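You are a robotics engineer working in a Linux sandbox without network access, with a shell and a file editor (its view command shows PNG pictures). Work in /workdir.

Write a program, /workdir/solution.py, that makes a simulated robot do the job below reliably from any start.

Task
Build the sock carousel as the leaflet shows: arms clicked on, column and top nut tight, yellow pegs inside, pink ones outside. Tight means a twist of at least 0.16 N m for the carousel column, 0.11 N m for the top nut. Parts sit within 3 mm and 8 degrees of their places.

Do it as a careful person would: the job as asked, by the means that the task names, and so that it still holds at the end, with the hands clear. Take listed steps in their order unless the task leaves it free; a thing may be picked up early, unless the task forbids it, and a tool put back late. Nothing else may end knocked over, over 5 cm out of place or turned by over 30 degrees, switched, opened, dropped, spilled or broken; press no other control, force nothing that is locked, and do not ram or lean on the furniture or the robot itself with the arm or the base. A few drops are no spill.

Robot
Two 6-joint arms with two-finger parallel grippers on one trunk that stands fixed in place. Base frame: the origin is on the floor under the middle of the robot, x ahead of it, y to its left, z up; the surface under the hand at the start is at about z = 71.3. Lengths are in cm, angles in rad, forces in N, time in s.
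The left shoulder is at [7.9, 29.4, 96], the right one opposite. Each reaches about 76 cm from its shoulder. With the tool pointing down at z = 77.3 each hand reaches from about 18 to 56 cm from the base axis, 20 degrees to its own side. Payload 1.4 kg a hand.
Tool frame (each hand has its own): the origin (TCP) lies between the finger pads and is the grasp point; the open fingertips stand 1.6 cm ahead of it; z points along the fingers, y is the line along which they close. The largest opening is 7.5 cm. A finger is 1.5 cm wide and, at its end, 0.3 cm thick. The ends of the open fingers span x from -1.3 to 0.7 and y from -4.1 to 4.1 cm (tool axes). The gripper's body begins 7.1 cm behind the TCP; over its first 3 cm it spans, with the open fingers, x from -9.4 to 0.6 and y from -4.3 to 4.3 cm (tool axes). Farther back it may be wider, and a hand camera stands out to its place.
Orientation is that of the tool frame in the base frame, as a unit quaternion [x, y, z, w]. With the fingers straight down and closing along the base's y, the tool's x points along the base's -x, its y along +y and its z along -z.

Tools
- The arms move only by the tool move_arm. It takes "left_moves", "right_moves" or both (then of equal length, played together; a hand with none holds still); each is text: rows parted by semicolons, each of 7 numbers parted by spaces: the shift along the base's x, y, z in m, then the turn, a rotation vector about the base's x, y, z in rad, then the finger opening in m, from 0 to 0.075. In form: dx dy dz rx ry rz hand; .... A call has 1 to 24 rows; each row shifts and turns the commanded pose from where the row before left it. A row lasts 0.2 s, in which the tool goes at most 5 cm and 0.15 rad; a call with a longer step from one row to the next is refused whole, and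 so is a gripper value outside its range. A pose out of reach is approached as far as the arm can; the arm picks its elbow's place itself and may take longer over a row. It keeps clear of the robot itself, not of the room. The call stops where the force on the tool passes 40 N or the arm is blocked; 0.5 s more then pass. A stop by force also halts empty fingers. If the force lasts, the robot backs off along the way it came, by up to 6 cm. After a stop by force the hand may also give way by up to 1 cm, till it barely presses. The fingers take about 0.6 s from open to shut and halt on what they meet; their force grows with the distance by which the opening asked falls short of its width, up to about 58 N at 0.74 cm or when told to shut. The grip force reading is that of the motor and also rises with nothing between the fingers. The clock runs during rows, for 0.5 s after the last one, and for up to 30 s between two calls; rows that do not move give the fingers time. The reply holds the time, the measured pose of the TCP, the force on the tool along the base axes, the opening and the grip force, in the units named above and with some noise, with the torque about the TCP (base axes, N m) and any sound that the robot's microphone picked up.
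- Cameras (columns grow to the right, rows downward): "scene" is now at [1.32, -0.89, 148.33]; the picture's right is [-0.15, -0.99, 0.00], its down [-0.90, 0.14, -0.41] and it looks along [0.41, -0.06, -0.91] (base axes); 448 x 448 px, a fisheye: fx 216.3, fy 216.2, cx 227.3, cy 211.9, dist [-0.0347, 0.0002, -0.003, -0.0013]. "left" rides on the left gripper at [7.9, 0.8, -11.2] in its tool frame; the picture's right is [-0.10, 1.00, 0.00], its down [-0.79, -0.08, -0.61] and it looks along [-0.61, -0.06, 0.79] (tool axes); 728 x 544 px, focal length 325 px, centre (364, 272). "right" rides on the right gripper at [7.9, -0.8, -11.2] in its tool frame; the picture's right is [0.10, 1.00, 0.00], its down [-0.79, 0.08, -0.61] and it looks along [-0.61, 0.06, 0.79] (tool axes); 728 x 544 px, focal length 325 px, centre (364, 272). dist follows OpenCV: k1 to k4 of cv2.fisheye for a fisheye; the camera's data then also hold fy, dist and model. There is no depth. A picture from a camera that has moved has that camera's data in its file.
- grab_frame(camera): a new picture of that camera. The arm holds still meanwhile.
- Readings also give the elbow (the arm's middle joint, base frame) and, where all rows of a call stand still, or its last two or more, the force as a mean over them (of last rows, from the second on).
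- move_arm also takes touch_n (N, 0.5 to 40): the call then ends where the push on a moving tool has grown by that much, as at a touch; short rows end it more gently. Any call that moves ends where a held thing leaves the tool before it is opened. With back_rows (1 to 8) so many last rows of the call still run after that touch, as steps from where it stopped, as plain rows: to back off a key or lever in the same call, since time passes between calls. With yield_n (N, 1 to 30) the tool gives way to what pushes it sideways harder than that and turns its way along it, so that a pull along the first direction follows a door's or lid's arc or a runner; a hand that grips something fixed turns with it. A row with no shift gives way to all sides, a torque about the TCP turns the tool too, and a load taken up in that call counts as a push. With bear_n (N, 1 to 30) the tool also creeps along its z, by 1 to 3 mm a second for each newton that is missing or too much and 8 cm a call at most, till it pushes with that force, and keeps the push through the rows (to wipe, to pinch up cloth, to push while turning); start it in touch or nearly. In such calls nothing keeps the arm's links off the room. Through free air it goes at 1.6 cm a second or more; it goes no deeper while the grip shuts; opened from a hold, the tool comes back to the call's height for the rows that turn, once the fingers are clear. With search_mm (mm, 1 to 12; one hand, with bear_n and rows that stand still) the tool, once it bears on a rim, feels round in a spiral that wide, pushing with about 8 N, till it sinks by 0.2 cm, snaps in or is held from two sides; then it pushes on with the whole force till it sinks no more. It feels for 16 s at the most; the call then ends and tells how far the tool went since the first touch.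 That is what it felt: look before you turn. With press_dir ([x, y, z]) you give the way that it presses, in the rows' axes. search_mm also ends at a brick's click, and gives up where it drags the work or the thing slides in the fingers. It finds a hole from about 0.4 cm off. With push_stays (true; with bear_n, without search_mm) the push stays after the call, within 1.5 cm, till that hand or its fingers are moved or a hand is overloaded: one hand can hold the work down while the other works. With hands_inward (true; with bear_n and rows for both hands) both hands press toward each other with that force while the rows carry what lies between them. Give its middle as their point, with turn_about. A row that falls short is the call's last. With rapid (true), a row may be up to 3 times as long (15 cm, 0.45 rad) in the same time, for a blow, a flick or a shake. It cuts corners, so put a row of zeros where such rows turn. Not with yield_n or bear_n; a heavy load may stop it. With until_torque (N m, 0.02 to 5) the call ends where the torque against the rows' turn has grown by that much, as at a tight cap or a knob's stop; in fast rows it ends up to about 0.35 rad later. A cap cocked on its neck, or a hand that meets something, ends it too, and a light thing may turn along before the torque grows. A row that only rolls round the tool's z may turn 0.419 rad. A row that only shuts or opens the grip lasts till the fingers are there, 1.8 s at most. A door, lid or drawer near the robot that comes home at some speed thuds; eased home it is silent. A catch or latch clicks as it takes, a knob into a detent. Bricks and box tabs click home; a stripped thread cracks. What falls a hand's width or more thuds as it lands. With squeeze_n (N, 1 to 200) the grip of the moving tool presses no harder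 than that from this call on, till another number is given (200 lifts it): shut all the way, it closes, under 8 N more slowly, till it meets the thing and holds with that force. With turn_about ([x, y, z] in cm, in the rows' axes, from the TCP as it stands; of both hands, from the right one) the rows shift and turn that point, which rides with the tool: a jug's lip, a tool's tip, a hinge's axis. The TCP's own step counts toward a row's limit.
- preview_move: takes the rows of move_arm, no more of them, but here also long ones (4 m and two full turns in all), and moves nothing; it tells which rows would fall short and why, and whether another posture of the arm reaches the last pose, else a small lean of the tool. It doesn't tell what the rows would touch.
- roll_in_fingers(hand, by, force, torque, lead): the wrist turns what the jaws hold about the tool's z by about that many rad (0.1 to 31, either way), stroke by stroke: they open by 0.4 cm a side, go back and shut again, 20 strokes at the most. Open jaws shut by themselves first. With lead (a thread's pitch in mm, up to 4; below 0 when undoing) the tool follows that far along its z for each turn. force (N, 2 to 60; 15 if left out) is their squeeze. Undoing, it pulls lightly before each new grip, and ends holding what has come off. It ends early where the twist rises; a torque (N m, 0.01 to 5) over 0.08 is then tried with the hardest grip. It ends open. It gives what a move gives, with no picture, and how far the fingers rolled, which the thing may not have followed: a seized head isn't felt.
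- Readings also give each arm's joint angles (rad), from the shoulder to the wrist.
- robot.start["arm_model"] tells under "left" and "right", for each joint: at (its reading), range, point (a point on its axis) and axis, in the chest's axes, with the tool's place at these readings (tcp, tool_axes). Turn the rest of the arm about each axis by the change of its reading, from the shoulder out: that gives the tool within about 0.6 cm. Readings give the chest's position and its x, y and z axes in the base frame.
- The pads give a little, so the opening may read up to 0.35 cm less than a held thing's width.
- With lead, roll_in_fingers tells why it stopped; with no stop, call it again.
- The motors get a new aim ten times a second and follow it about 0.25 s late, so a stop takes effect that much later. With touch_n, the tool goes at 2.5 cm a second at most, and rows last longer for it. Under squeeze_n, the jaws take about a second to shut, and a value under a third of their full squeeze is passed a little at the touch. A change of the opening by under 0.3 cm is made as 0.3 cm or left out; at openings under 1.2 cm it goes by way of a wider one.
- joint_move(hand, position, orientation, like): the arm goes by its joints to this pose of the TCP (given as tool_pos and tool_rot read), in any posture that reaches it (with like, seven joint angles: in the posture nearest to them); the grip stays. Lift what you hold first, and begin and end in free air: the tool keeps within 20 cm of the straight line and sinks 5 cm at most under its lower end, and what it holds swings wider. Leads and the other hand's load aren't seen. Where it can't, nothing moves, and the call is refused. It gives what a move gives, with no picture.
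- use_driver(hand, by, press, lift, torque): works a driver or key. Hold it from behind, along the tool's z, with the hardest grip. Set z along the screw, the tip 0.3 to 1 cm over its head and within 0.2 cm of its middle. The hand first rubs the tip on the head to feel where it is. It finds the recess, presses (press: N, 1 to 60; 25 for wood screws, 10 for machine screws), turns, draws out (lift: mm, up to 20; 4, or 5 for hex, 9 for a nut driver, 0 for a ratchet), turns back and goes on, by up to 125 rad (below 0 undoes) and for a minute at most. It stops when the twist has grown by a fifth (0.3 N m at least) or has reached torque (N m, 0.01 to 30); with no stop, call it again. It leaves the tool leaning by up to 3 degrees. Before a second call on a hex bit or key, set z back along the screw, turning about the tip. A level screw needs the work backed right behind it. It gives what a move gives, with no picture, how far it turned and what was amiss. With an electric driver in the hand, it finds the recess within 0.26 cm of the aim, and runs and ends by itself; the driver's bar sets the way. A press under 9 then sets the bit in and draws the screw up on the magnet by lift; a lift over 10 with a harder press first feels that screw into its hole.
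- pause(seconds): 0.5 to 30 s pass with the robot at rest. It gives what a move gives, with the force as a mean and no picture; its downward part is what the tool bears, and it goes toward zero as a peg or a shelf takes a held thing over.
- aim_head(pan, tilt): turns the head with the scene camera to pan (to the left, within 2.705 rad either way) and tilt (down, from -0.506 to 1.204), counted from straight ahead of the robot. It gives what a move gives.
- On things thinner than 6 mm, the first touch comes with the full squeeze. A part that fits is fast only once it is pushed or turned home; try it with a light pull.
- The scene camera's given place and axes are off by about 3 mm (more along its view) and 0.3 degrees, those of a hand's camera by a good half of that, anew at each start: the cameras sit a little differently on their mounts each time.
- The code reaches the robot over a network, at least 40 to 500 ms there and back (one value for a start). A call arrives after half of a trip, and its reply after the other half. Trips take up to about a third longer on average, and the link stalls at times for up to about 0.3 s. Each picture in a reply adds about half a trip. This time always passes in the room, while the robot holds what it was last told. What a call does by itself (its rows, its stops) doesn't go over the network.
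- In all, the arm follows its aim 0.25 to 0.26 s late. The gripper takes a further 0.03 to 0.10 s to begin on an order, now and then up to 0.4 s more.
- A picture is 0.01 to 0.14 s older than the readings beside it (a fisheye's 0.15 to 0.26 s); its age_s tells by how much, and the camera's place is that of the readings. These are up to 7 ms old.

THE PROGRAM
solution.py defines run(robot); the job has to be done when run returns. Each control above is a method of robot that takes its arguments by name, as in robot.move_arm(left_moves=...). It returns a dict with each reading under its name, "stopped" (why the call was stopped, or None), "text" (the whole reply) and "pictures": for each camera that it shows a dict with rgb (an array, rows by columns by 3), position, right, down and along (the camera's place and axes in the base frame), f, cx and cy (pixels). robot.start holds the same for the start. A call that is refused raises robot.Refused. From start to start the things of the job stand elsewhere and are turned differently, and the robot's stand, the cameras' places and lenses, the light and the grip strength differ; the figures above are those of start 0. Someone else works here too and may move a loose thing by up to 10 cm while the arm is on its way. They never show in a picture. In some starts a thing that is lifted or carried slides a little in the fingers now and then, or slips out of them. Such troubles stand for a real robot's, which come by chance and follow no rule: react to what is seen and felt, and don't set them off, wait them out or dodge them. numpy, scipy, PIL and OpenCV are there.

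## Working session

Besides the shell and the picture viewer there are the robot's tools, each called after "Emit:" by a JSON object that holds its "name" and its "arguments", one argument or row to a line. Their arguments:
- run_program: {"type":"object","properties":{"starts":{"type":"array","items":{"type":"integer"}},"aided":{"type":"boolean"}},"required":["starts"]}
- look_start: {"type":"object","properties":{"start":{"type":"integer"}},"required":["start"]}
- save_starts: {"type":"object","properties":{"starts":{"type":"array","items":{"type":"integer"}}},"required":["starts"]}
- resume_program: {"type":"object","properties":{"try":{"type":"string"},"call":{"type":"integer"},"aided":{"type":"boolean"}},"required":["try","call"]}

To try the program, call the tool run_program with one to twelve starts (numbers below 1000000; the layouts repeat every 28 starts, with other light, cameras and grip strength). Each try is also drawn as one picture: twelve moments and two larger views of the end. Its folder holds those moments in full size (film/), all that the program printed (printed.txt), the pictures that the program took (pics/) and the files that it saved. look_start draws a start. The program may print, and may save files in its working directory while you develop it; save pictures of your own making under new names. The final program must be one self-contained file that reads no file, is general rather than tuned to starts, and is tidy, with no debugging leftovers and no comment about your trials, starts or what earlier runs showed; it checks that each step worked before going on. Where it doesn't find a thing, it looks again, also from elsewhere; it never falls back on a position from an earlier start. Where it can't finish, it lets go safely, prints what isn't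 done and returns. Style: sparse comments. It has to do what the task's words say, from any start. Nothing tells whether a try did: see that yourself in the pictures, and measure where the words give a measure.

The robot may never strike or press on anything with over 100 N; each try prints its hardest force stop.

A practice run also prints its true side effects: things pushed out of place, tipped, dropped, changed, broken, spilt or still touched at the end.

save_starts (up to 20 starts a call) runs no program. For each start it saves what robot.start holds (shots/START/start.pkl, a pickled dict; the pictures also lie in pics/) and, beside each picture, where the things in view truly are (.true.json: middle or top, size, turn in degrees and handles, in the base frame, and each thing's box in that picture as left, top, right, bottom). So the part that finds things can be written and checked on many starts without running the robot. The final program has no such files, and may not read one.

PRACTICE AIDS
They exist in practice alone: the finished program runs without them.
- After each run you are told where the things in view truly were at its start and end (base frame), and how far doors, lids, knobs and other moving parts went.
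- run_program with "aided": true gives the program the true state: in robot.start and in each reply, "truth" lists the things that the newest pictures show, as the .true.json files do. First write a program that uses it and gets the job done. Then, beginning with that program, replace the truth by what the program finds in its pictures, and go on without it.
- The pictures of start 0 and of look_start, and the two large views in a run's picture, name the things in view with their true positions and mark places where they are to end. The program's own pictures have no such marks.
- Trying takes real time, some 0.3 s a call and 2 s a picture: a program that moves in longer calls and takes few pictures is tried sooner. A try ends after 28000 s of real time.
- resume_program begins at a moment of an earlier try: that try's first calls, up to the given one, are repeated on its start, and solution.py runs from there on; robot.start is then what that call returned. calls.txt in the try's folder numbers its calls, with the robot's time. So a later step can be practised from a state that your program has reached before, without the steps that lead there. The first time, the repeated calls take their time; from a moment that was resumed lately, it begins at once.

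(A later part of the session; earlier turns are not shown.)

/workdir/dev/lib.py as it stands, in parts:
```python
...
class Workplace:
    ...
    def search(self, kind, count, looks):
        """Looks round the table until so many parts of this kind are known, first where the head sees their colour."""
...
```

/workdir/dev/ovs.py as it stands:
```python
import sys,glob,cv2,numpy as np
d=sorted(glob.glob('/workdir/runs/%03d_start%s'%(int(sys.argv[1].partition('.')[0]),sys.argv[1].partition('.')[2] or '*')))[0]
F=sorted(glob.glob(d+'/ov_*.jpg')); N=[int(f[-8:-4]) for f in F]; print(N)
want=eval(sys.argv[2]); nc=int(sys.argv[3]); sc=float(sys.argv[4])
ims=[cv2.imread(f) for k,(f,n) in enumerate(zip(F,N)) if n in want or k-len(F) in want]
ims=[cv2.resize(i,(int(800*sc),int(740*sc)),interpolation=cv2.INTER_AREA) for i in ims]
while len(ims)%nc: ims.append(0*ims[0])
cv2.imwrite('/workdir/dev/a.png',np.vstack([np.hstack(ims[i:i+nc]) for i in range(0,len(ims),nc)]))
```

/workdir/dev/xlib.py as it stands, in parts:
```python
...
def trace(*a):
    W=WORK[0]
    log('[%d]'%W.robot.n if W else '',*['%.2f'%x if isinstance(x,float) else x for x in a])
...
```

```bash
cd /workdir && awk -F'[][]' '$2>=1310 && $2<=1450' runs/067_start62/trace.txt | grep -v "borne\|held\|   miss\|^.\{0,14\}press" | cut -c1-210 | head -90
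```

```text
[1310] seated [-2.1 -1.1  3.9] [([31.7, 29.6, 85.4], -124.0, 1, 82.7)]
   [1314] met 0.00/0 0.73/128 dz 0.00 spun [-0.02  0.02 -0.02] [-0.3  0.3 54.5] [(-35.0, 0)] 
[1314]    arm 0.94 52.00 [ 0.    0.    0.02 -0.    0.   -0.  ]
[1314] inspect pink peg 0 0.13 met 0.59 30.89 colour 0.69 0.46
[1314] unseen 0
[1314] spin -2.09
   [1316] met 0.90/130 0.50/219 dz 0.07 spun [ 0.03 -0.03  0.06] [ 0.8  0.6 56. ] [(-35.0, 0)] 
   [1321] met 0.90/90 0.54/364 dz 0.08 spun [-0.04 -0.03  0.05] [  1.2  -0.5 -61.2] [(-151.0, 0)] 
[1321] move pink peg 4.29 left [0.87] [1.93] [1.38] 1 [64.46 -5.61 76.66]
[1324] confirm pink peg 0.93 57.82 1.00 1.00 [-0.12  0.05 -0.12 -0.    0.   -0.  ] [-0.01  0.01  0.01]
[1328] confirm pink peg 0.89 70.56 1.00 1.00 [-0.04 -0.16 -0.1  -0.    0.   -0.  ] [ 0.21 -0.17 -0.1 ]
[1329] pick miss [ 0.2   0.08 -0.16  0.    0.01  0.  ]
[1333]    arm 0.87 67.00 [ 0.19 -0.15 -0.03 -0.    0.01  0.06]
   [1333] met 0.00/0 0.67/94 0.87/67 dz 0.00 spun [-0.04 -0.03  0.05] [  0.6  -0.4 -52.2] [(-151.0, 0)]  ERR pink lean 50 along -0.08 prior -0.12 lat 0.07
[1336]    arm 0.79 77.00 [ 0.15 -0.18 -0.01  0.    0.    0.06]
   [1336] met 0.00/0 0.63/92 0.79/77 dz 0.00 spun [-0.04 -0.03  0.05] [  0.2  -0.9 -52.4] [(-151.0, 0)]  ERR pink lean 50 along 0.10 prior 0.05 lat 0.05
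[1342]    arm 0.90 69.00 [ 0.24 -0.21 -0.08  0.01 -0.    0.06]
   [1342] met 0.00/0 0.46/117 0.90/69 dz 0.00 spun [-0.04 -0.03  0.05] [  0.2  -0.9 -52.4] [(-151.0, 0)]  ERR pink lean 50 along -0.08 prior -0.09 lat 0.05
[1347]    arm 0.85 53.00 [-0.34 -0.13  0.09 -0.    0.    0.03]
   [1347] met 0.00/0 0.65/92 0.85/53 dz 0.00 spun [-0.04 -0.03  0.05] [ -1.5  -0.4 -50.9] [(-151.0, 0)]  ERR pink lean 50 along -0.92 prior -0.94 lat 0.35
[1353]    arm 0.92 76.00 [ 0.17 -0.1  -0.04  0.01  0.01  0.04]
   [1353] met 0.56/7 0.64/102 0.92/76 dz 0.00 spun [-0.04 -0.03  0.05] [  0.2  -0.9 -51.5] [(-151.0, 0)]  ERR pink lean 50 along 0.01 prior -0.03 lat 0.07
[1357] dip 0.68 [-1.5  0.8  3.7] [([31.2, 24.8, 85.5], -149.0, 1, 82.8), ([34.2, 26.9, 88.9], -145.0, 1, 86.2)]
[1358]    arm 0.80 67.00 [ 0.58  0.38 -0.08  0.01 -0.    0.05]
   [1358] met 0.88/16 0.50/88 0.80/67 dz 0.03 spun [ 0.04 -0.06 -0.  ] [  0.8   0.5 -50.8] [(-150.0, 1)]  ERR pink lean 50 along -0.62 prior -0.67 lat 0.37
[1358] sunk 0.66 [-0.04 -0.01  0.02] [-0.71 -0.53 -0.66]
[1363] seated [-5.2 -1.9  6.6] [([34.5, 27.1, 85.3], -147.0, 1, 82.7)]
   [1367] met 0.00/0 0.67/195 dz 0.00 spun [ 0.04 -0.06 -0.  ] [  0.4   1.1 -48.3] [(-151.0, 0)] 
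[1367]    arm 0.91 54.00 [-0.14 -0.09 -0.01  0.   -0.    0.  ]
[1367] inspect pink peg 1 0.05 met 0.97 29.70 colour 0.99 0.35
[1367] unseen 0
   [1372] met 0.85/137 0.54/306 dz -0.06 spun [-0.03  0.06 -0.02] [  0.9  -0.3 -60.7] [(-151.0, 0)] 
[1372] inspect nut 0 -0.02 met 0.84 77.02 colour 1.00 1.00
[1372]    arm 0.98 42.00 [0.02 0.01 0.01 0.   0.   0.  ]
[1372] inspect yellow peg 3 0.04 met 0.94 30.55 colour 0.93 0.56
[1372]    arm 0.93 26.00 [ 0.42 -0.74 -0.02  0.01  0.    0.02]
[1372] inspect yellow peg 2 3.86 met 0.30 30.58 colour 0.24 0.87
[1372]    arm 0.55 26.00 [ 0.35  0.01  0.    0.   -0.01  0.13]
[1372] inspect yellow peg 1 3.51 met 0.30 37.00 colour 0.10 1.00
[1372]    arm 0.91 45.00 [ 0.02 -0.02 -0.01 -0.01 -0.   -0.02]
[1372] inspect yellow peg 0 0.14 met 0.88 31.92 colour 0.91 0.56
[1372]    arm 0.93 27.00 [ 0.41 -0.74 -0.02  0.01  0.    0.02]
[1372] inspect pink peg 2 2.50 met 0.39 29.53 colour 0.30 0.87
[1372]    arm 0.98 42.00 [0.02 0.01 0.01 0.   0.   0.  ]
[1372] inspect pink peg 3 0.09 met 0.85 32.73 colour 0.94 0.56
[1372]    arm 0.91 45.00 [ 0.02 -0.02 -0.01 -0.01 -0.   -0.02]
[1372] inspect pink peg 0 0.05 met 0.94 32.15 colour 0.94 0.47
[1372]    arm 0.56 28.00 [-0.03 -0.31  0.03  0.   -0.    0.12]
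[1372] inspect pink peg 1 0.01 met 0.30 27.30 colour 0.22 0.54
   [1377] met 0.88/139 0.53/292 dz 0.00 spun [-0.03 -0.01  0.03] [ -0.4   0.3 -61.7] [(-151.0, 0)] 
[1377]    arm 0.77 43.00 [ 0.02  0.02 -0.01  0.    0.    0.02]
[1377] inspect yellow peg 2 0.68 met 0.40 25.79 colour 0.84 0.67
[1377]    arm 0.63 55.00 [-1.06  0.36 -0.02 -0.02  0.04  0.15]
[1377] inspect yellow peg 1 0.01 met 0.37 37.61 colour 0.36 0.81
[1377]    arm 0.77 43.00 [ 0.02  0.02 -0.01  0.    0.    0.02]
[1377] inspect pink peg 2 0.46 met 0.41 37.22 colour 0.98 0.72
[1377]    arm 0.59 62.00 [ 0.48  0.93 -0.08 -0.01  0.03  0.06]
[1377] inspect pink peg 1 2.08 met 0.30 36.94 colour 0.18 0.95
[1377] TROUBLE the pink peg has not stayed in its place 
   [1379] met 0.82/120 0.55/299 dz -0.03 spun [-0.05 -0.03  0.03] [ -0.4  -0.1 -60.6] [(-151.0, 0)] 
[1379]    arm 0.96 49.00 [ 0.    0.02  0.02 -0.    0.    0.  ]
[1379] inspect yellow peg 2 0.02 met 0.91 33.37 colour 0.97 0.40
[1379]    arm 0.49 60.00 [-0.09  0.53 -0.03 -0.01 -0.01  0.07]
[1379] inspect yellow peg 1 0.16 met 0.34 39.91 colour 0.77 0.73
[1379]    arm 0.96 49.00 [ 0.    0.02  0.02 -0.    0.    0.  ]
[1379] inspect pink peg 2 0.06 met 0.94 33.28 colour 0.97 0.40
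   [1381] met 0.88/140 0.52/339 dz 0.02 spun [-0.02 -0.01  0.02] [ -0.7  -1.1 -59.7] [(-151.0, 0)] 
[1381]    arm 0.46 76.00 [-0.46  0.28 -0.01 -0.    0.01  0.09]
[1381] inspect yellow peg 1 0.48 met 0.35 41.53 colour 0.68 0.79
   [1384] met 0.87/95 0.49/287 dz 0.06 spun [-0.04 -0.03 -0.  ] [  0.2   0.4 -60.6] [(-151.0, 0)] 
[1384]    arm 0.51 67.00 [-1.19  0.12 -0.07 -0.    0.    0.13]
[1384] inspect yellow peg 1 2.38 met 0.30 45.68 colour 0.57 0.90
   [1386] met 0.86/157 0.56/251 dz 0.06 spun [-0.06 -0.03 -0.05] [ -0.7   0.6 -60.5] [(-151.0, 0)] 
[1386]    arm 0.54 67.00 [-0.23  0.57  0.04 -0.01  0.01  0.13]
[1386] inspect yellow peg 1 -0.05 met 0.67 37.07 colour 0.72 0.48
[1386] unseen 0
[1391] search pink peg 0 1
[1393] search pink peg 0 1
[1396] search pink peg 0 1
[1401] search pink peg 0 1
[1403] search pink peg 0 1
[1408] search pink peg 0 1
[1413] search pink peg 0 1
[1415] search pink peg 0 1
[1417] search pink peg 0 1
[1419] search pink peg 0 1
[1421] search pink peg 0 1
[1423] search pink peg 0 1
[1423] TROUBLE the pink peg is not to be seen 
   [1427] met 0.86/111 0.53/356 dz 0.01 spun [-0.07 -0.01 -0.01] [  0.1   1.5 -60.8] [(-151.0, 0)] 
```

```bash
cd /workdir && grep -h "way out\|drawn\|] left" runs/067_start*/trace.txt | cut -c1-260; grep -l "drawn" runs/067_start*/trace.txt
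```

```text
[172] way out None
[491] way out None
[259] way out None
[579] way out None
[178] way out None
[530] way out None
[198] way out [1.33 0.   0.  ]
[200] drawn [ 0.47  0.15  0.19  0.    0.02 -0.02] [-7.7 -0.8 -2.3] [([26.2, 21.6, 82.3], 70.0, 2, 76.3), ([26.0, 21.7, 76.0], -55.0, 2, 73.9)]
[203] left [ 0.37  0.08  0.16 -0.    0.03 -0.02] [ 0.56 -0.26  0.21] [([25.9, 21.7, 82.1], 70.0, 0, 76.2), ([25.9, 21.7, 75.8], -55.0, 0, 74.0)]
[929] way out [1.04 0.   0.  ]
[931] drawn [ 0.54  0.08  0.22  0.    0.02 -0.01] [-7.2 -0.2 -5.3] [([26.4, 21.5, 82.3], 67.0, 2, 76.3), ([26.2, 21.5, 76.0], -57.0, 1, 73.9)]
[934] left [ 0.24  0.1   0.18  0.    0.03 -0.01] [-0.13  0.33 -0.14] [([26.2, 21.6, 82.1], 67.0, 0, 76.2), ([26.2, 21.6, 75.8], -57.0, 0, 74.0)]
[222] way out None
[550] way out None
[222] way out None
[559] way out None
[207] way out [1.3 0.  0. ]
[209] drawn [ 0.54  0.12  0.2   0.01  0.02 -0.01] [-8.8  0.8 -3.8] [([26.5, 16.6, 82.3], 110.0, 2, 76.3), ([26.3, 16.7, 76.0], -33.0, 1, 74.0)]
[212] left [ 0.31  0.09  0.2   0.01  0.03 -0.02] [ 0.12  0.06 -0.09] [([26.3, 16.7, 82.1], 110.0, 0, 76.2), ([26.3, 16.7, 75.8], -33.0, 0, 74.0)]
[584] way out [1.25 0.   0.  ]
[586] drawn [ 0.7   0.16  0.22  0.01  0.02 -0.01] [-8.2  1.1 -5.3] [([26.6, 16.8, 82.3], 108.0, 2, 76.3), ([26.4, 16.8, 76.0], -34.0, 2, 73.9)]
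[589] left [ 0.49  0.14  0.18  0.01  0.03 -0.02] [ 0.23  0.04 -0.13] [([26.3, 16.8, 82.1], 108.0, 0, 76.2), ([26.3, 16.8, 75.8], -34.0, 0, 74.0)]
[174] way out None
[519] way out None
[248] way out None
[669] way out None
[207] way out None
[560] way out None
[171] way out None
[601] way out None
[194] way out [4.45 0.   0.  ]
[196] drawn [ 1.49  0.22  0.64  0.    0.11 -0.02] [-11.9  -0.3   2. ] [([24.6, 21.5, 82.8], 143.0, 7, 76.7), ([23.9, 21.6, 76.5], -46.0, 7, 73.7)]
[199] left [ 0.87  0.08  0.52 -0.01  0.13 -0.03] [-0.26  0.08  0.13] [([23.6, 21.6, 82.1], 143.0, 0, 76.2), ([23.6, 21.6, 75.8], -46.0, 0, 74.0)]
[787] way out [3.65 0.   0.  ]
[789] drawn [ 1.59  0.17  0.48  0.    0.08 -0.02] [-9.8 -0.2  0.1] [([24.4, 21.7, 82.7], 141.0, 5, 76.6), ([23.8, 21.7, 76.3], -47.0, 5, 73.8)]
[792] left [ 1.13  0.16  0.43  0.    0.09 -0.03] [ 0.21 -0.33  0.14] [([23.7, 21.8, 82.1], 141.0, 0, 76.2), ([23.7, 21.8, 75.8], -48.0, 0, 74.0)]
runs/067_start62/trace.txt
runs/067_start67/trace.txt
runs/067_start81/trace.txt
```

```bash
cd /workdir && grep "skew" runs/067_start62/trace.txt | cut -c1-150; dev/py dev/ovs.py 67.62 "[1321,1372,1377,1379]" 2 1.0 >/dev/null; cat dev/calls.py | head -30
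```

```text
[284] skew [ 0.   -7.41  0.    0.  ]
[458] skew [ 0.   -7.41 -1.28  0.  ]
[678] TROUBLE the arm is held too much askew 
[714] skew [ 0.   -7.41 -1.28 -1.27]
[775] skew [ 1.04 -7.41 -1.28 -1.27]
"""dev/py dev/calls.py RUN first last [word]"""
from replay import *
d,L=runlog(sys.argv[1]); word=sys.argv[4] if len(sys.argv)>4 else None
for e in L['log']:
    if int(sys.argv[2])<=e['n']<=int(sys.argv[3]):
        if 'r' not in e: print(e['n'],e['kind'],'REFUSED',e['refused']); continue
        r=e['r']
        if e['kind']=='grab_frame': print(e['n'],'look',e['kw']['camera']); continue
        h=e['kw'].get('hand') or ('left' if 'left_moves' in e['kw'] else 'right'); p=np.array(r[h+'_tool_pos'])
        rows=e['kw'].get(h+'_moves','').split(';')
        T=sorted([t for t in r.get('truth') or [] if word and word in t['name']],key=lambda t:length(np.array(t['centre'])-p))[:1]
        print(e['n'],e['kind'][:5],h[0],len(rows),'to %s'%rows[-1].split()[-1][:5] if rows[0] else '',p,'w',r[h+'_gripper_width'],'F',r[h+'_wrist_force'],r.get('heard') or '',(r['stopped'] or '')[:90],[(t['centre'],t['yaw'],t['tilt']) for t in T])
```

View /workdir/dev/a.png

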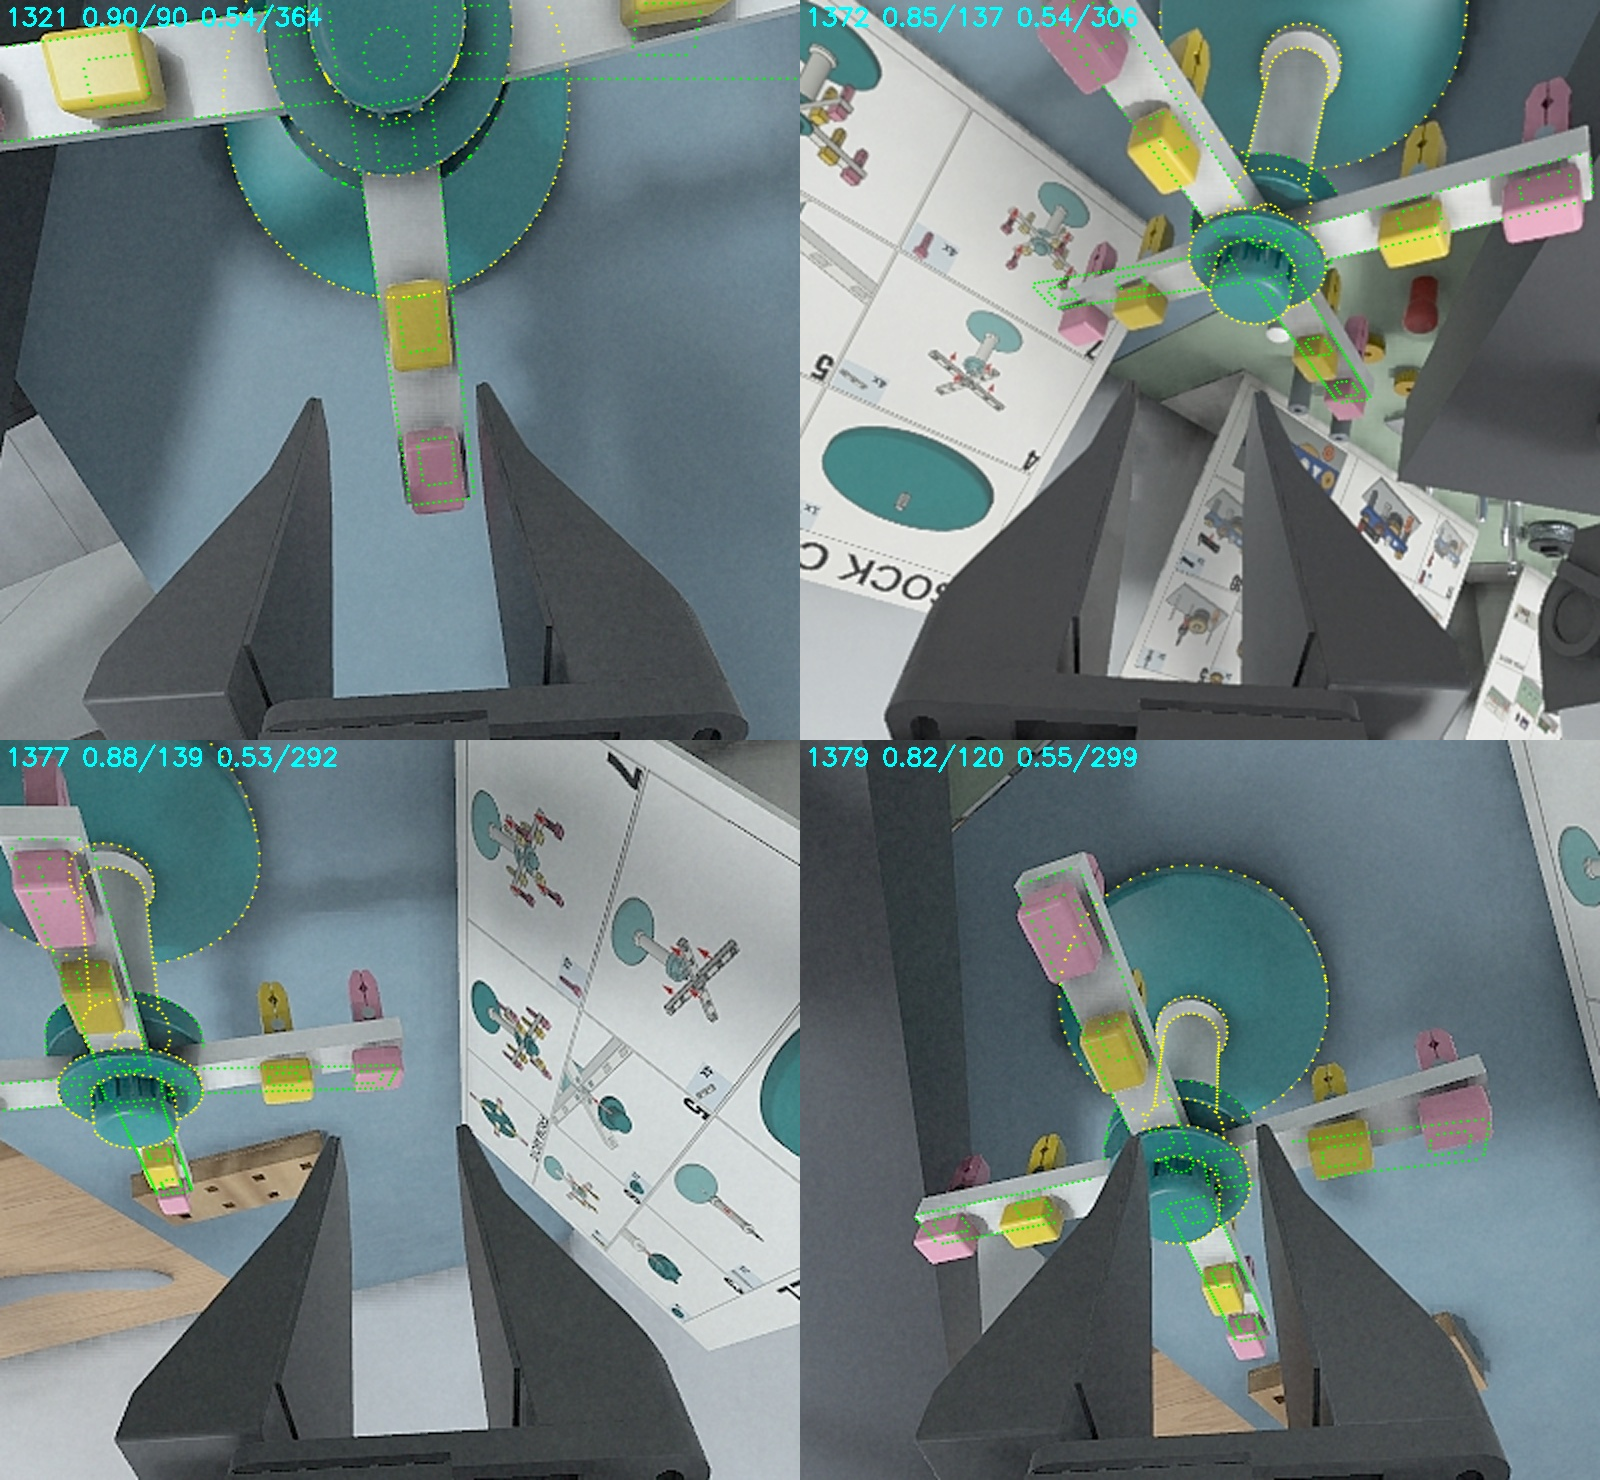

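```bash
cd /workdir && awk -F'[][]' '$2>=228 && $2<=290' runs/067_start62/trace.txt | grep -v "borne\|   miss" | cut -c1-220; dev/py dev/ovs.py 67.62 "[267,271,275,284]" 2 1.0 >/dev/null
```

```text
[228]    land 2.30 2.53 [2.  2.  1.3]
[229]    land 2.00 1.93 [ 0.1 -1.7  1.5]
[230]    land 1.70 1.69 [ 0.9 -0.6  2.5]
[231]    land 1.40 1.44 [ 0.3 -1.1  2.6]
[232]    land 1.10 1.20 [-0.5 -0.6  2.5]
[233]    land 0.80 0.90 [ 0.2 -1.   1.5]
[234]    land 0.50 0.54 [-0.2 -0.5  2.3]
[235]    land 0.20 0.26 [-0.8 -0.5  1.7]
[236]    land -0.10 0.03 [-0.8 -0.1  4. ]
[237]    land -0.40 -0.00 [-1.   1.   7.6]
[238] seated [1.5 0.1 0.7] [([26.0, 21.7, 85.8], -57.0, 0, 84.7)]
   [242] met 0.86/81 0.89/147 dz -0.05 spun [0.02 0.02 0.05] [ 0.  -0.  33.7] [(-56.0, 0)] 
[242] inspect hub 0 0.04 met 0.79 54.73 colour 0.90 0.91
[242] unseen 0
[242] move arm 2.37 left [0.35] [0.96] [1.8] 1 [40.98 14.1  74.5 ]
[244] confirm arm 0.99 144.00 0.97 1.00 [0.02 0.06 0.03 0.   0.   0.  ] [ 0.   -0.   -0.01]
[246] confirm arm 0.99 178.00 0.98 1.00 [-0.03 -0.12 -0.04 -0.   -0.   -0.  ] [ 0.01 -0.03 -0.04]
[247] pick miss [ 0.13  0.03 -0.02 -0.   -0.   -0.  ]
[251]    held 0.98 183.00 [3.34 0.03 0.81]
   [251] met 0.86/79 0.90/50 dz 0.04 spun [0.02 0.07 0.02] [-0.   0.  33.4] [(-56.0, 0)] SKEW seen -0.4 true 0 ERR arm lean 20 along -0.17 prior -0.20 lat 0.04
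[254]    held 0.98 183.00 [3.34 0.03 0.82]
   [254] met 0.81/84 0.93/43 dz 0.04 spun [ 0.    0.06 -0.01] [-0.   0.  33.5] [(-56.0, 0)] SKEW seen 0.0 true 0 ERR arm lean 20 along -0.08 prior -0.12 lat 0.09
[258]    held 0.92 183.00 [3.33 0.02 0.82]
   [258] met 0.91/72 0.98/48 dz 0.04 spun [ 0.03  0.08 -0.01] [-0.   0.  33.7] [(-56.0, 0)] SKEW seen -0.9 true -1 ERR arm lean 20 along -0.03 prior -0.07 lat 0.12
[259] dip 0.64 [-1.3 -1.3 -0.3] [([22.6, 26.6, 86.8], 123.0, 3, 86.1)]
   [260] met 0.88/149 0.90/38 dz 0.06 spun [-0.    0.01 -0.  ] [ 0.   0.  36.2] [(-55.0, 3)] SKEW seen -3.4 true -2 ERR arm lean 20 along -0.20 prior -0.25 lat 0.07
[260] sunk 0.65 [-0.02  0.03  0.03] [ 0.    0.07 -0.65]
[260] square [ 0.    0.    0.   -0.46 -2.82  2.99] [-1.3 -1.3 -0.3]
   [263] met 0.89/149 0.95/34 dz 0.07 spun [ 0.02  0.03 -0.02] [ 0.   0.  40.5] [(-58.0, 2)] SKEW seen -10.3 true -2 ERR arm lean 20 along -0.08 prior -0.13 lat 0.10
[263] square [ 0.    0.    0.   -0.78 -2.08  5.41] [ 0.4 -0.2 -0.1]
   [266] met 0.87/146 0.92/33 dz 0.07 spun [-0.03  0.05 -0.01] [ 0.  -0.  41.8] [(-65.0, 1)] SKEW seen -13.7 true 3 ERR arm lean 20 along -0.07 prior -0.11 lat 0.02
[266] square [ 0.    0.    0.   -1.04 -1.48  5.13] [-0.7 -1.  -1.2]
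   [269] met 0.90/127 0.88/36 dz 0.07 spun [ 0.01  0.06 -0.02] [-0.   0.  44.3] [(-69.0, 0)] SKEW seen -18.8 true 5 ERR arm lean 20 along -0.09 prior -0.13 lat 0.04
[269] square [ 0.    0.    0.   -1.29 -0.86  6.71] [-0.3 -1.5 -1.5]
   [272] met 0.87/128 0.80/37 dz 0.06 spun [0.01 0.07 0.01] [-0.   0.  39.3] [(-72.0, 1)] SKEW seen -16.0 true 6 ERR arm lean 20 along -0.02 prior -0.07 lat 0.06
[272] square [ 0.    0.    0.    0.61 -0.22  5.03] [-1.5 -1.5 -1.3]
   [275] met 0.87/139 0.78/41 dz 0.06 spun [ 0.06  0.02 -0.03] [ 0.   0.  45.7] [(-76.0, 2)] SKEW seen -26.1 true 6 ERR arm lean 20 along -0.18 prior -0.22 lat 0.10
[275] square [ 0.    0.    0.    2.06  0.85 10.12] [-2.3 -1.9 -0.9]
   [278] met 0.87/138 0.78/38 dz 0.05 spun [ 0.03  0.05 -0.03] [-0.   0.  52.1] [(-77.0, 2)] SKEW seen -34.0 true 6 ERR arm lean 20 along -0.11 prior -0.16 lat 0.12
[278] square [ 0.    0.    0.    1.68  1.34 14.14] [-1.6  0.2 -1.2]
   [281] met 0.90/149 0.72/37 dz 0.06 spun [0.01 0.02 0.03] [-0.   0.  48.8] [(-65.0, 2)] SKEW seen -18.3 true 6 ERR arm lean 20 along -0.04 prior -0.08 lat 0.12
[282] push 6 [ 0.4  0.4 10.6] snap
   [284] met 0.90/155 0.85/40 dz 0.03 spun [-0.    0.03 -0.  ] [-0.   0.  50.8] [(-64.0, 2)] SKEW seen -20.3 true 5 ERR arm lean 20 along -0.14 prior -0.18 lat 0.04
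[284] skew [ 0.   -7.41  0.    0.  ]
[284] seated [-2.1 -1.7  2.1] [([23.1, 26.9, 86.4], 121.0, 2, 85.8)]
   [288] met 0.73/93 0.57/238 dz 0.03 spun [ 0.01 -0.03  0.07] [-3.5 -0.9 37.7] [(-65.0, 4)] 
[288] inspect arm 1 -0.01 met 0.49 129.00 colour 0.45 0.89
[288] unseen 0
[288] move arm 2.74 left [0.] [0.] [1.8] 3 [38.18  9.09 74.5 ]
[290] confirm arm 0.99 114.00 1.00 1.00 [0.05 0.04 0.02 0.   0.   0.  ] [ 0.01 -0.01 -0.02]
```

```bash
cd /workdir && dev/py dev/ovs.py 67.62 "[258,263,269,288]" 2 1.0 >/dev/null
```

```text
(no output)
```

View /workdir/dev/a.png

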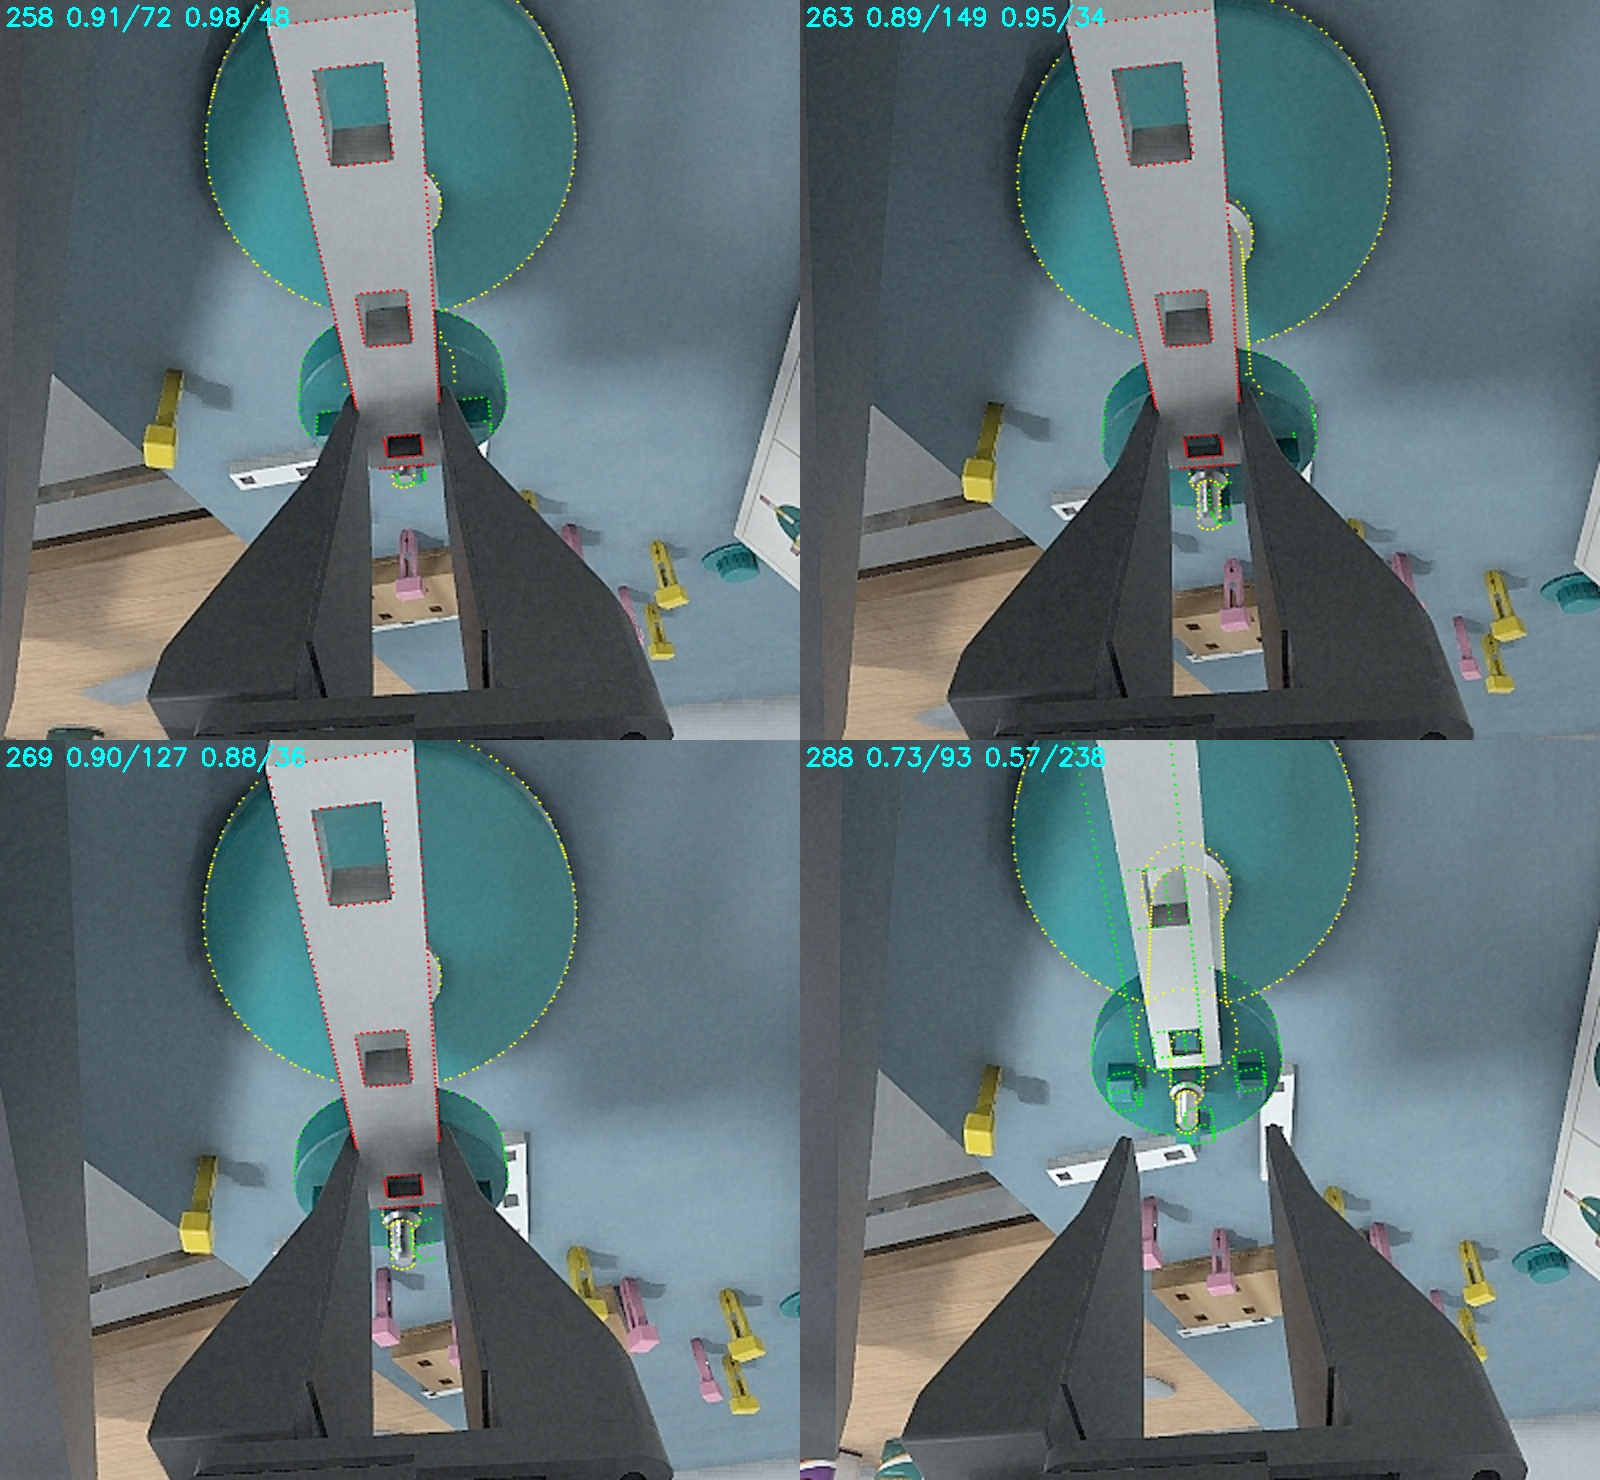

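```bash
cd /workdir && cat > /tmp/sk.py <<'E'
import re,glob,numpy as np
rows=[]
for f in sorted(glob.glob('runs/06[2-7]_start*/trace.txt')):
    last=None; n=0
    for l in open(f):
        m=re.search(r'met \S+ (\S+)/(\d+).*SKEW seen (\S+) true (\S+)',l)
        if m: last=(float(m[3]),float(m[4]),int(m[2]))
        m=re.search(r'\] square \[([^\]]*)\]',l)
        if m and last:
            c=-float(m[1].split()[5]); rows.append((n,last[0],2*c-last[0],last[1],last[2]))
        if re.search(r'\] skew \[',l): n+=1
R=np.array(rows)
for n in range(4):
    r=R[R[:,0]==n]
    a,b=r[:,1]-r[:,3],r[:,2]-r[:,3]
    print(n,len(r),'turn err',np.percentile(abs(a),[50,90,97,100]).round(1),'geo err',np.percentile(abs(b),[50,90,97,100]).round(1),'mean',np.percentile(abs(a+b)/2,[50,90,97,100]).round(1),'clip',np.percentile(abs(b+np.clip(a-b,-2.5,2.5)/2),[50,90,97,100]).round(1), 'count',np.percentile(r[:,4],[5,50]))
E
python3 /tmp/sk.py
```

```text
0 41 turn err [ 0.3 16.7 30.4 40. ] geo err [0.8 1.4 1.8 1.9] mean [ 0.4  8.1 15.2 20.1] clip [0.4 1.1 1.5 2.6] count [ 36. 130.]
1 73 turn err [  0.5  74.1  91.5 185.5] geo err [  0.7   6.4 255.1 261.8] mean [  0.5  38.9 173.1 176.5] clip [  0.6   7.6 253.9 260.6] count [ 45.6 194. ]
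2 52 turn err [0.3 0.9 1.2 3. ] geo err [0.7 1.3 1.5 2. ] mean [0.4 0.9 1.2 1.6] clip [0.4 0.8 1.2 1.6] count [137.1 369. ]
3 48 turn err [0.4 1.  2.3 3.7] geo err [0.6 1.9 4.  7.8] mean [0.5 1.3 2.9 4. ] clip [0.5 1.4 2.9 6.6] count [224.75 488.5 ]
```

```bash
cd /workdir && cat dev/src/f_hand.py; ls runs/067_start81/state_* | head -12
```

```text
# ---------------------------------------------------------------- moving a hand

FRICTION = np.array([0.0075, 0.019, 0.011, 0.0095, 0.0125, 0.0125])
STIFFNESS = np.array([70, 70, 60, 10, 10, 10])
PLAY = np.array([0.003, 0.003, 0.002, 0.002, 0.003, 0.003])
SCATTER = np.array([0.0018, 0.004, 0.0035, 0.003, 0.002, 0.0015])
SHOULDER = np.eye(6)[1]
JOINT_SETS = np.array(list(np.ndindex((2,) * 6)))[1:]


def jacobian(joints):
    """How each joint moves the tool, in cm and rad."""
    frames = chain(joints)
    axes = np.stack([frame[..., :3, :3] @ axis for frame, axis in zip(frames, AXES)], -2)
    arms = np.stack([frames[-1][..., :3, 3] - frame[..., :3, 3] for frame in frames[:-1]], -2)
    return np.swapaxes(np.concatenate([np.cross(axes, arms), axes], -1), -1, -2)


def bend(joints, force):
    """The lead with which the soft joints make the tool press with this force."""
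    return np.asarray(force) / 100 @ jacobian(joints)[..., :3, :] / STIFFNESS


@dataclass
class Load:
    """A part in the fingers; seat is its pose in the tool frame, taken is that pose as of the pick or the last slip."""
    kind: Kind
    seat: np.ndarray
    taken: np.ndarray
    width: float
    move: Move

    @property
    def points(self):
        return carry(self.seat, cloud(self.kind.shape, 0.8))


class Hand(Linkage):
    """One arm in motion. Its joints stop short of their aim, so the aim runs ahead by a lead for each direction."""

    def __init__(self, robot, name):
        super().__init__(name, robot.start)
        self.robot, self.told, self.anchored, self.heard = robot, WIDE, False, ''
        self.reading, self.gears = np.zeros(6), np.zeros(6)
        self.load, self.last_held, self.failures = None, np.full(3, -100.0), []
        self.note(robot.start)
        self.aim = self.reading
        self.leads = self.usual_leads = np.array([-FRICTION, FRICTION])

    def note(self, reply):
        self.reply = reply
        self.heard += str(reply.get('heard') or '')
        self.read(self.from_reading(reply[self.name + '_joint angles']), read_pose(reply, self.name))
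        self.width = reply[self.name + '_gripper_width']
        self.force = np.array(reply.get(self.name + '_mean force', reply[self.name + '_wrist_force']))
        self.torque = np.array(reply[self.name + '_torque'])
        if self.load:
            self.last_held = self.here[:3, 3]

    def read(self, joints, tool):
        """Joins the rounded readings of the joints and of the tool, and follows the play in the gears."""
        scale = np.array([1 / 0.006] * 3 + [1 / 0.0006] * 3)
        rows = np.vstack([jacobian(joints) * scale[:, None], np.eye(6) / 0.0006])
        joints = joints + np.linalg.lstsq(rows, np.r_[gap(tool, self.read_tool(joints)) * scale, np.zeros(6)], None)[0]
        self.gears, self.reading = (self.gears + (joints - self.reading) / PLAY).clip(-1, 1), joints

    @property
    def joints(self):
        return self.reading + self.errors[24:] * self.gears

    @property
    def here(self):
        return self.tool(self.joints)

    def look(self):
        shot = self.robot.grab_frame(camera=self.name)['pictures'][self.name]
        self.read(self.reading, camera_pose(shot) @ inverse(self.mount))
        return self.develop(shot)

    def develop(self, shot):
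        camera = self.here @ self.lens()
        grey = shot['rgb'][470:530, 280:460].reshape(-1, 3).mean(0)
        picture = Picture(shot['rgb'], camera, shot['f'], (shot['cx'] - 0.5, shot['cy'] - 0.5), grey)
        picture.view = View(self, self.reading, self.gears, camera)
        picture.cover_hand(self.here, self.width)
        return picture

    def send(self, aims, opening=None, **options):
        """Plays the aims as rows; tells whether all of them ran."""
        if np.isnan(aims).any():
            raise Trouble('the %s hand does not reach so far' % self.name)
        self.told = self.told if opening is None else min(opening, WIDE)
        while len(aims):
            stops = np.vstack([self.aim, aims])
            tools = self.read_tool(stops)
            steps = gap(tools[1:], tools[:-1]) / (3 if options.get('rapid') else 1)
            counts = np.maximum(length(steps[:, :3]) / 4.5, length(steps[:, 3:]) / 0.14).astype(int) + 2
            aims = np.vstack([np.linspace(a, b, count)[1:] for a, b, count in zip(stops, stops[1:], counts)])
            batch, aims = np.vstack([self.aim, aims[:24]]), aims[24:]
            tools = self.read_tool(batch)
            rows = gap(tools[1:], tools[:-1]) * [0.01, 0.01, 0.01, 1, 1, 1]
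            text = '; '.join(' '.join('%.6f' % value for value in (*row, self.told / 100)) for row in rows)
            self.aim = batch[-1]
            self.note(self.robot.move_arm(**{self.name + '_moves': text}, **options))
            if self.reply['stopped']:
                self.aim, self.anchored = self.reading, False
                return False
            if 'out of reach' in self.reply['text']:
                self.anchor()
        return True

    def lead_along(self, path, slack=0.0015):
        aims, aim, at = [], self.joints + (self.aim - self.joints).clip(*self.leads), self.joints
        for stop in path:
            moves = np.abs(stop - at) > slack
            aim = np.where(moves, stop + np.where(stop > at, self.leads[1], self.leads[0]), aim)
            at = np.where(moves, stop, at)
            aims.append(aim)
        return np.array(aims)

    def follow(self, path, push=0.0, opening=None, way=-Z, **options):
        """Takes the tool along a path of joints, pressing along way with push; the fingers move first."""
        aims = np.clip(self.lead_along(path) + bend(path, push * way), self.low, self.high)
        if opening is not None and abs(min(opening, WIDE) - self.told) > 0.05:
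            aims = np.vstack([self.aim, aims])
        return self.send(aims, opening, **options)

    def paced(self, start, end, pace):
        tools = self.read_tool(np.linspace(start, end, 9))
        steps = gap(tools[1:], tools[:-1])
        count = 8 * max(length(steps[:, :3]).max() / pace, length(steps[:, 3:]).max() / (0.03 * pace + 0.005))
        return np.linspace(start, end, int(count) + 2)[1:]

    def swing(self, *stops, pace=4.0, **options):
        stops = [self.joints, *stops]
        return self.follow(np.vstack([self.paced(a, b, pace) for a, b in zip(stops, stops[1:])]), **options)

    def line(self, target, pace):
        """Joints that take the tool straight toward target, as far as the arm reaches."""
        start = self.tool(self.joints)
        step = gap(target, start)
        count = int(max(length(step[:3]) / pace, length(step[3:]) / 0.12)) + 1
        path = self.joints_for(nudge(start, np.outer(np.arange(count + 1) / count, step)))
        path = path[np.cumprod(self.leeway(path) > -0.02) > 0]
        return path[1:] if len(path) > 1 else self.joints[None]

    def slide(self, target, pace=1.5, **options):
        return self.follow(self.line(target, pace), **options)

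    def lift(self, height, pace=1.5):
        """Straight up as far as the arm reaches, and the rest by the shoulder."""
        path = self.line(shifted(self.here, height * Z), pace)
        rest = (height + (self.here - self.tool(path[-1]))[2, 3]) / self.slopes(UPRIGHT)[2, 1]
        self.follow(np.vstack([path, self.paced(path[-1], path[-1] + rest * SHOULDER, pace)]))

    def stay(self, rows, opening=None, **options):
        return self.send(np.tile(self.aim, (rows, 1)), opening, **options)

    def relax(self):
        """Takes the strain off the joints, so that nothing springs when the fingers open."""
        self.send(np.tile(self.joints + self.leads.mean(0), (2, 1)))

    def step_to(self, goal, least=0.0015):
        """A short step in free air, from which the leads are learnt. No aim stays where its joint is about to slip."""
        start, goal = self.joints, goal.clip(self.low + FRICTION, self.high - FRICTION)
        aims = self.lead_along(np.vstack([self.paced(start, goal, 0.8), goal, goal]), least)
        rest = goal + (aims[-1] - goal).clip(*(self.leads + np.outer([0.4, -0.4], FRICTION)))
        if not self.send(np.vstack([aims, rest]).clip(self.low, self.high)):
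            raise Trouble('the %s hand has met something' % self.name)
        if 'out of reach' not in self.reply['text']:
            sent, moved = (np.outer([-1, 1], end - start) > least for end in (goal, self.joints))
            leads = self.leads + 0.6 * (goal - self.joints).clip(-0.01, 0.01) * sent
            self.leads = leads.clip(np.outer([-1.4, 0.6], FRICTION) - 0.007, np.outer([-0.6, 1.4], FRICTION) + 0.007)
            self.usual_leads = self.usual_leads + 0.12 * (self.leads - self.usual_leads) * (sent & moved)

    def settle(self, target, within=0.1, tries=4):
        goal = self.line(target, 2.0)[-1]
        for _ in range(tries):
            miss = gap(self.tool(goal), self.here)
            if length(miss[:3]) + 4 * length(miss[3:]) > within + 0.02:
                self.step_to(goal)

    def slopes(self, tip):
        """How each joint moves a frame that rides on the tool."""
        return lever(self.here[:3, :3] @ tip[:3, 3]) @ both(self.base(self.errors)[:3, :3]) @ jacobian(self.joints)

    def miss(self, tip, rim, hover, weights):
        """How far tip is from hovering over rim so that the shoulder alone lowers it in, weighted along rim's axes."""
        way = self.slopes(tip)[:3, 1] / self.slopes(tip)[2, 1]
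        weight = weights @ both(rim[:3, :3]).T
        weight[:, 2] -= weight[:, :2] @ way[:2] * bool(hover)
        return weight @ gap(shifted(rim, hover * way), self.here @ tip), weight @ self.slopes(tip)

    def trim(self, *aim, tries=4):
        """Takes out the miss with those joints that do it most exactly."""
        for _ in range(tries):
            miss, slopes = self.miss(*aim)
            if length(miss) < 0.8:
                break
            steps = np.linalg.pinv(slopes * JOINT_SETS[:, None]) @ miss
            left = ((steps @ slopes.T - miss) ** 2).sum(1) + JOINT_SETS @ (length(slopes.T) * SCATTER) ** 2
            self.step_to(self.joints + steps[left.argmin()], 1e-4)

    def dip(self, tip, depth):
        """Lowers tip by the shoulder alone."""
        self.follow(self.joints - np.outer([0.5, 1, 1], depth / self.slopes(tip)[2, 1] * SHOULDER))

    def land(self, target):
        """Lowers the tool through target step by step until the load bears on something; gives its height over target."""
        for height in np.arange((self.here - target)[2, 3] - 0.3, -1.3, -0.3):
            before = self.here
            self.slide(shifted(target, height * Z))
            trace('   land', height, (self.here - target)[2, 3], self.force)
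            if (before - self.here)[2, 3] < 0.12 and (self.here - target)[2, 3] > height + 0.35 * (height > 0.1):
                break
        self.relax()
        return (self.here - target)[2, 3]

    def points(self):
        return hand_points(self.width, self.load.points) if self.load else hand_points(self.width)

    def holds(self):
        return bool(self.load) and -0.5 < self.width - self.load.width < 0.35

    def check_load(self):
        if not self.holds():
            raise Trouble('the %s is not held properly' % self.load.kind.name)

    def anchor(self):
        """Makes the aim known again after the robot has moved it by itself."""
        tool = self.read_tool(self.reading)
        self.aim, self.anchored = self.reading, False
        with suppress(self.robot.Refused):
            self.note(self.robot.joint_move(hand=self.name, position=list(tool[:3, 3]), like=list(self.to_reading(self.aim)),
                                            orientation=list(Rotation.from_matrix(tool[:3, :3]).as_quat())))
            self.anchored = True
runs/067_start81/state_1018.pkl
runs/067_start81/state_1050.pkl
runs/067_start81/state_107.pkl
runs/067_start81/state_1105.pkl
runs/067_start81/state_1149.pkl
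runs/067_start81/state_132.pkl
runs/067_start81/state_201.pkl
runs/067_start81/state_252.pkl
runs/067_start81/state_280.pkl
runs/067_start81/state_326.pkl
runs/067_start81/state_360.pkl
runs/067_start81/state_448.pkl
```

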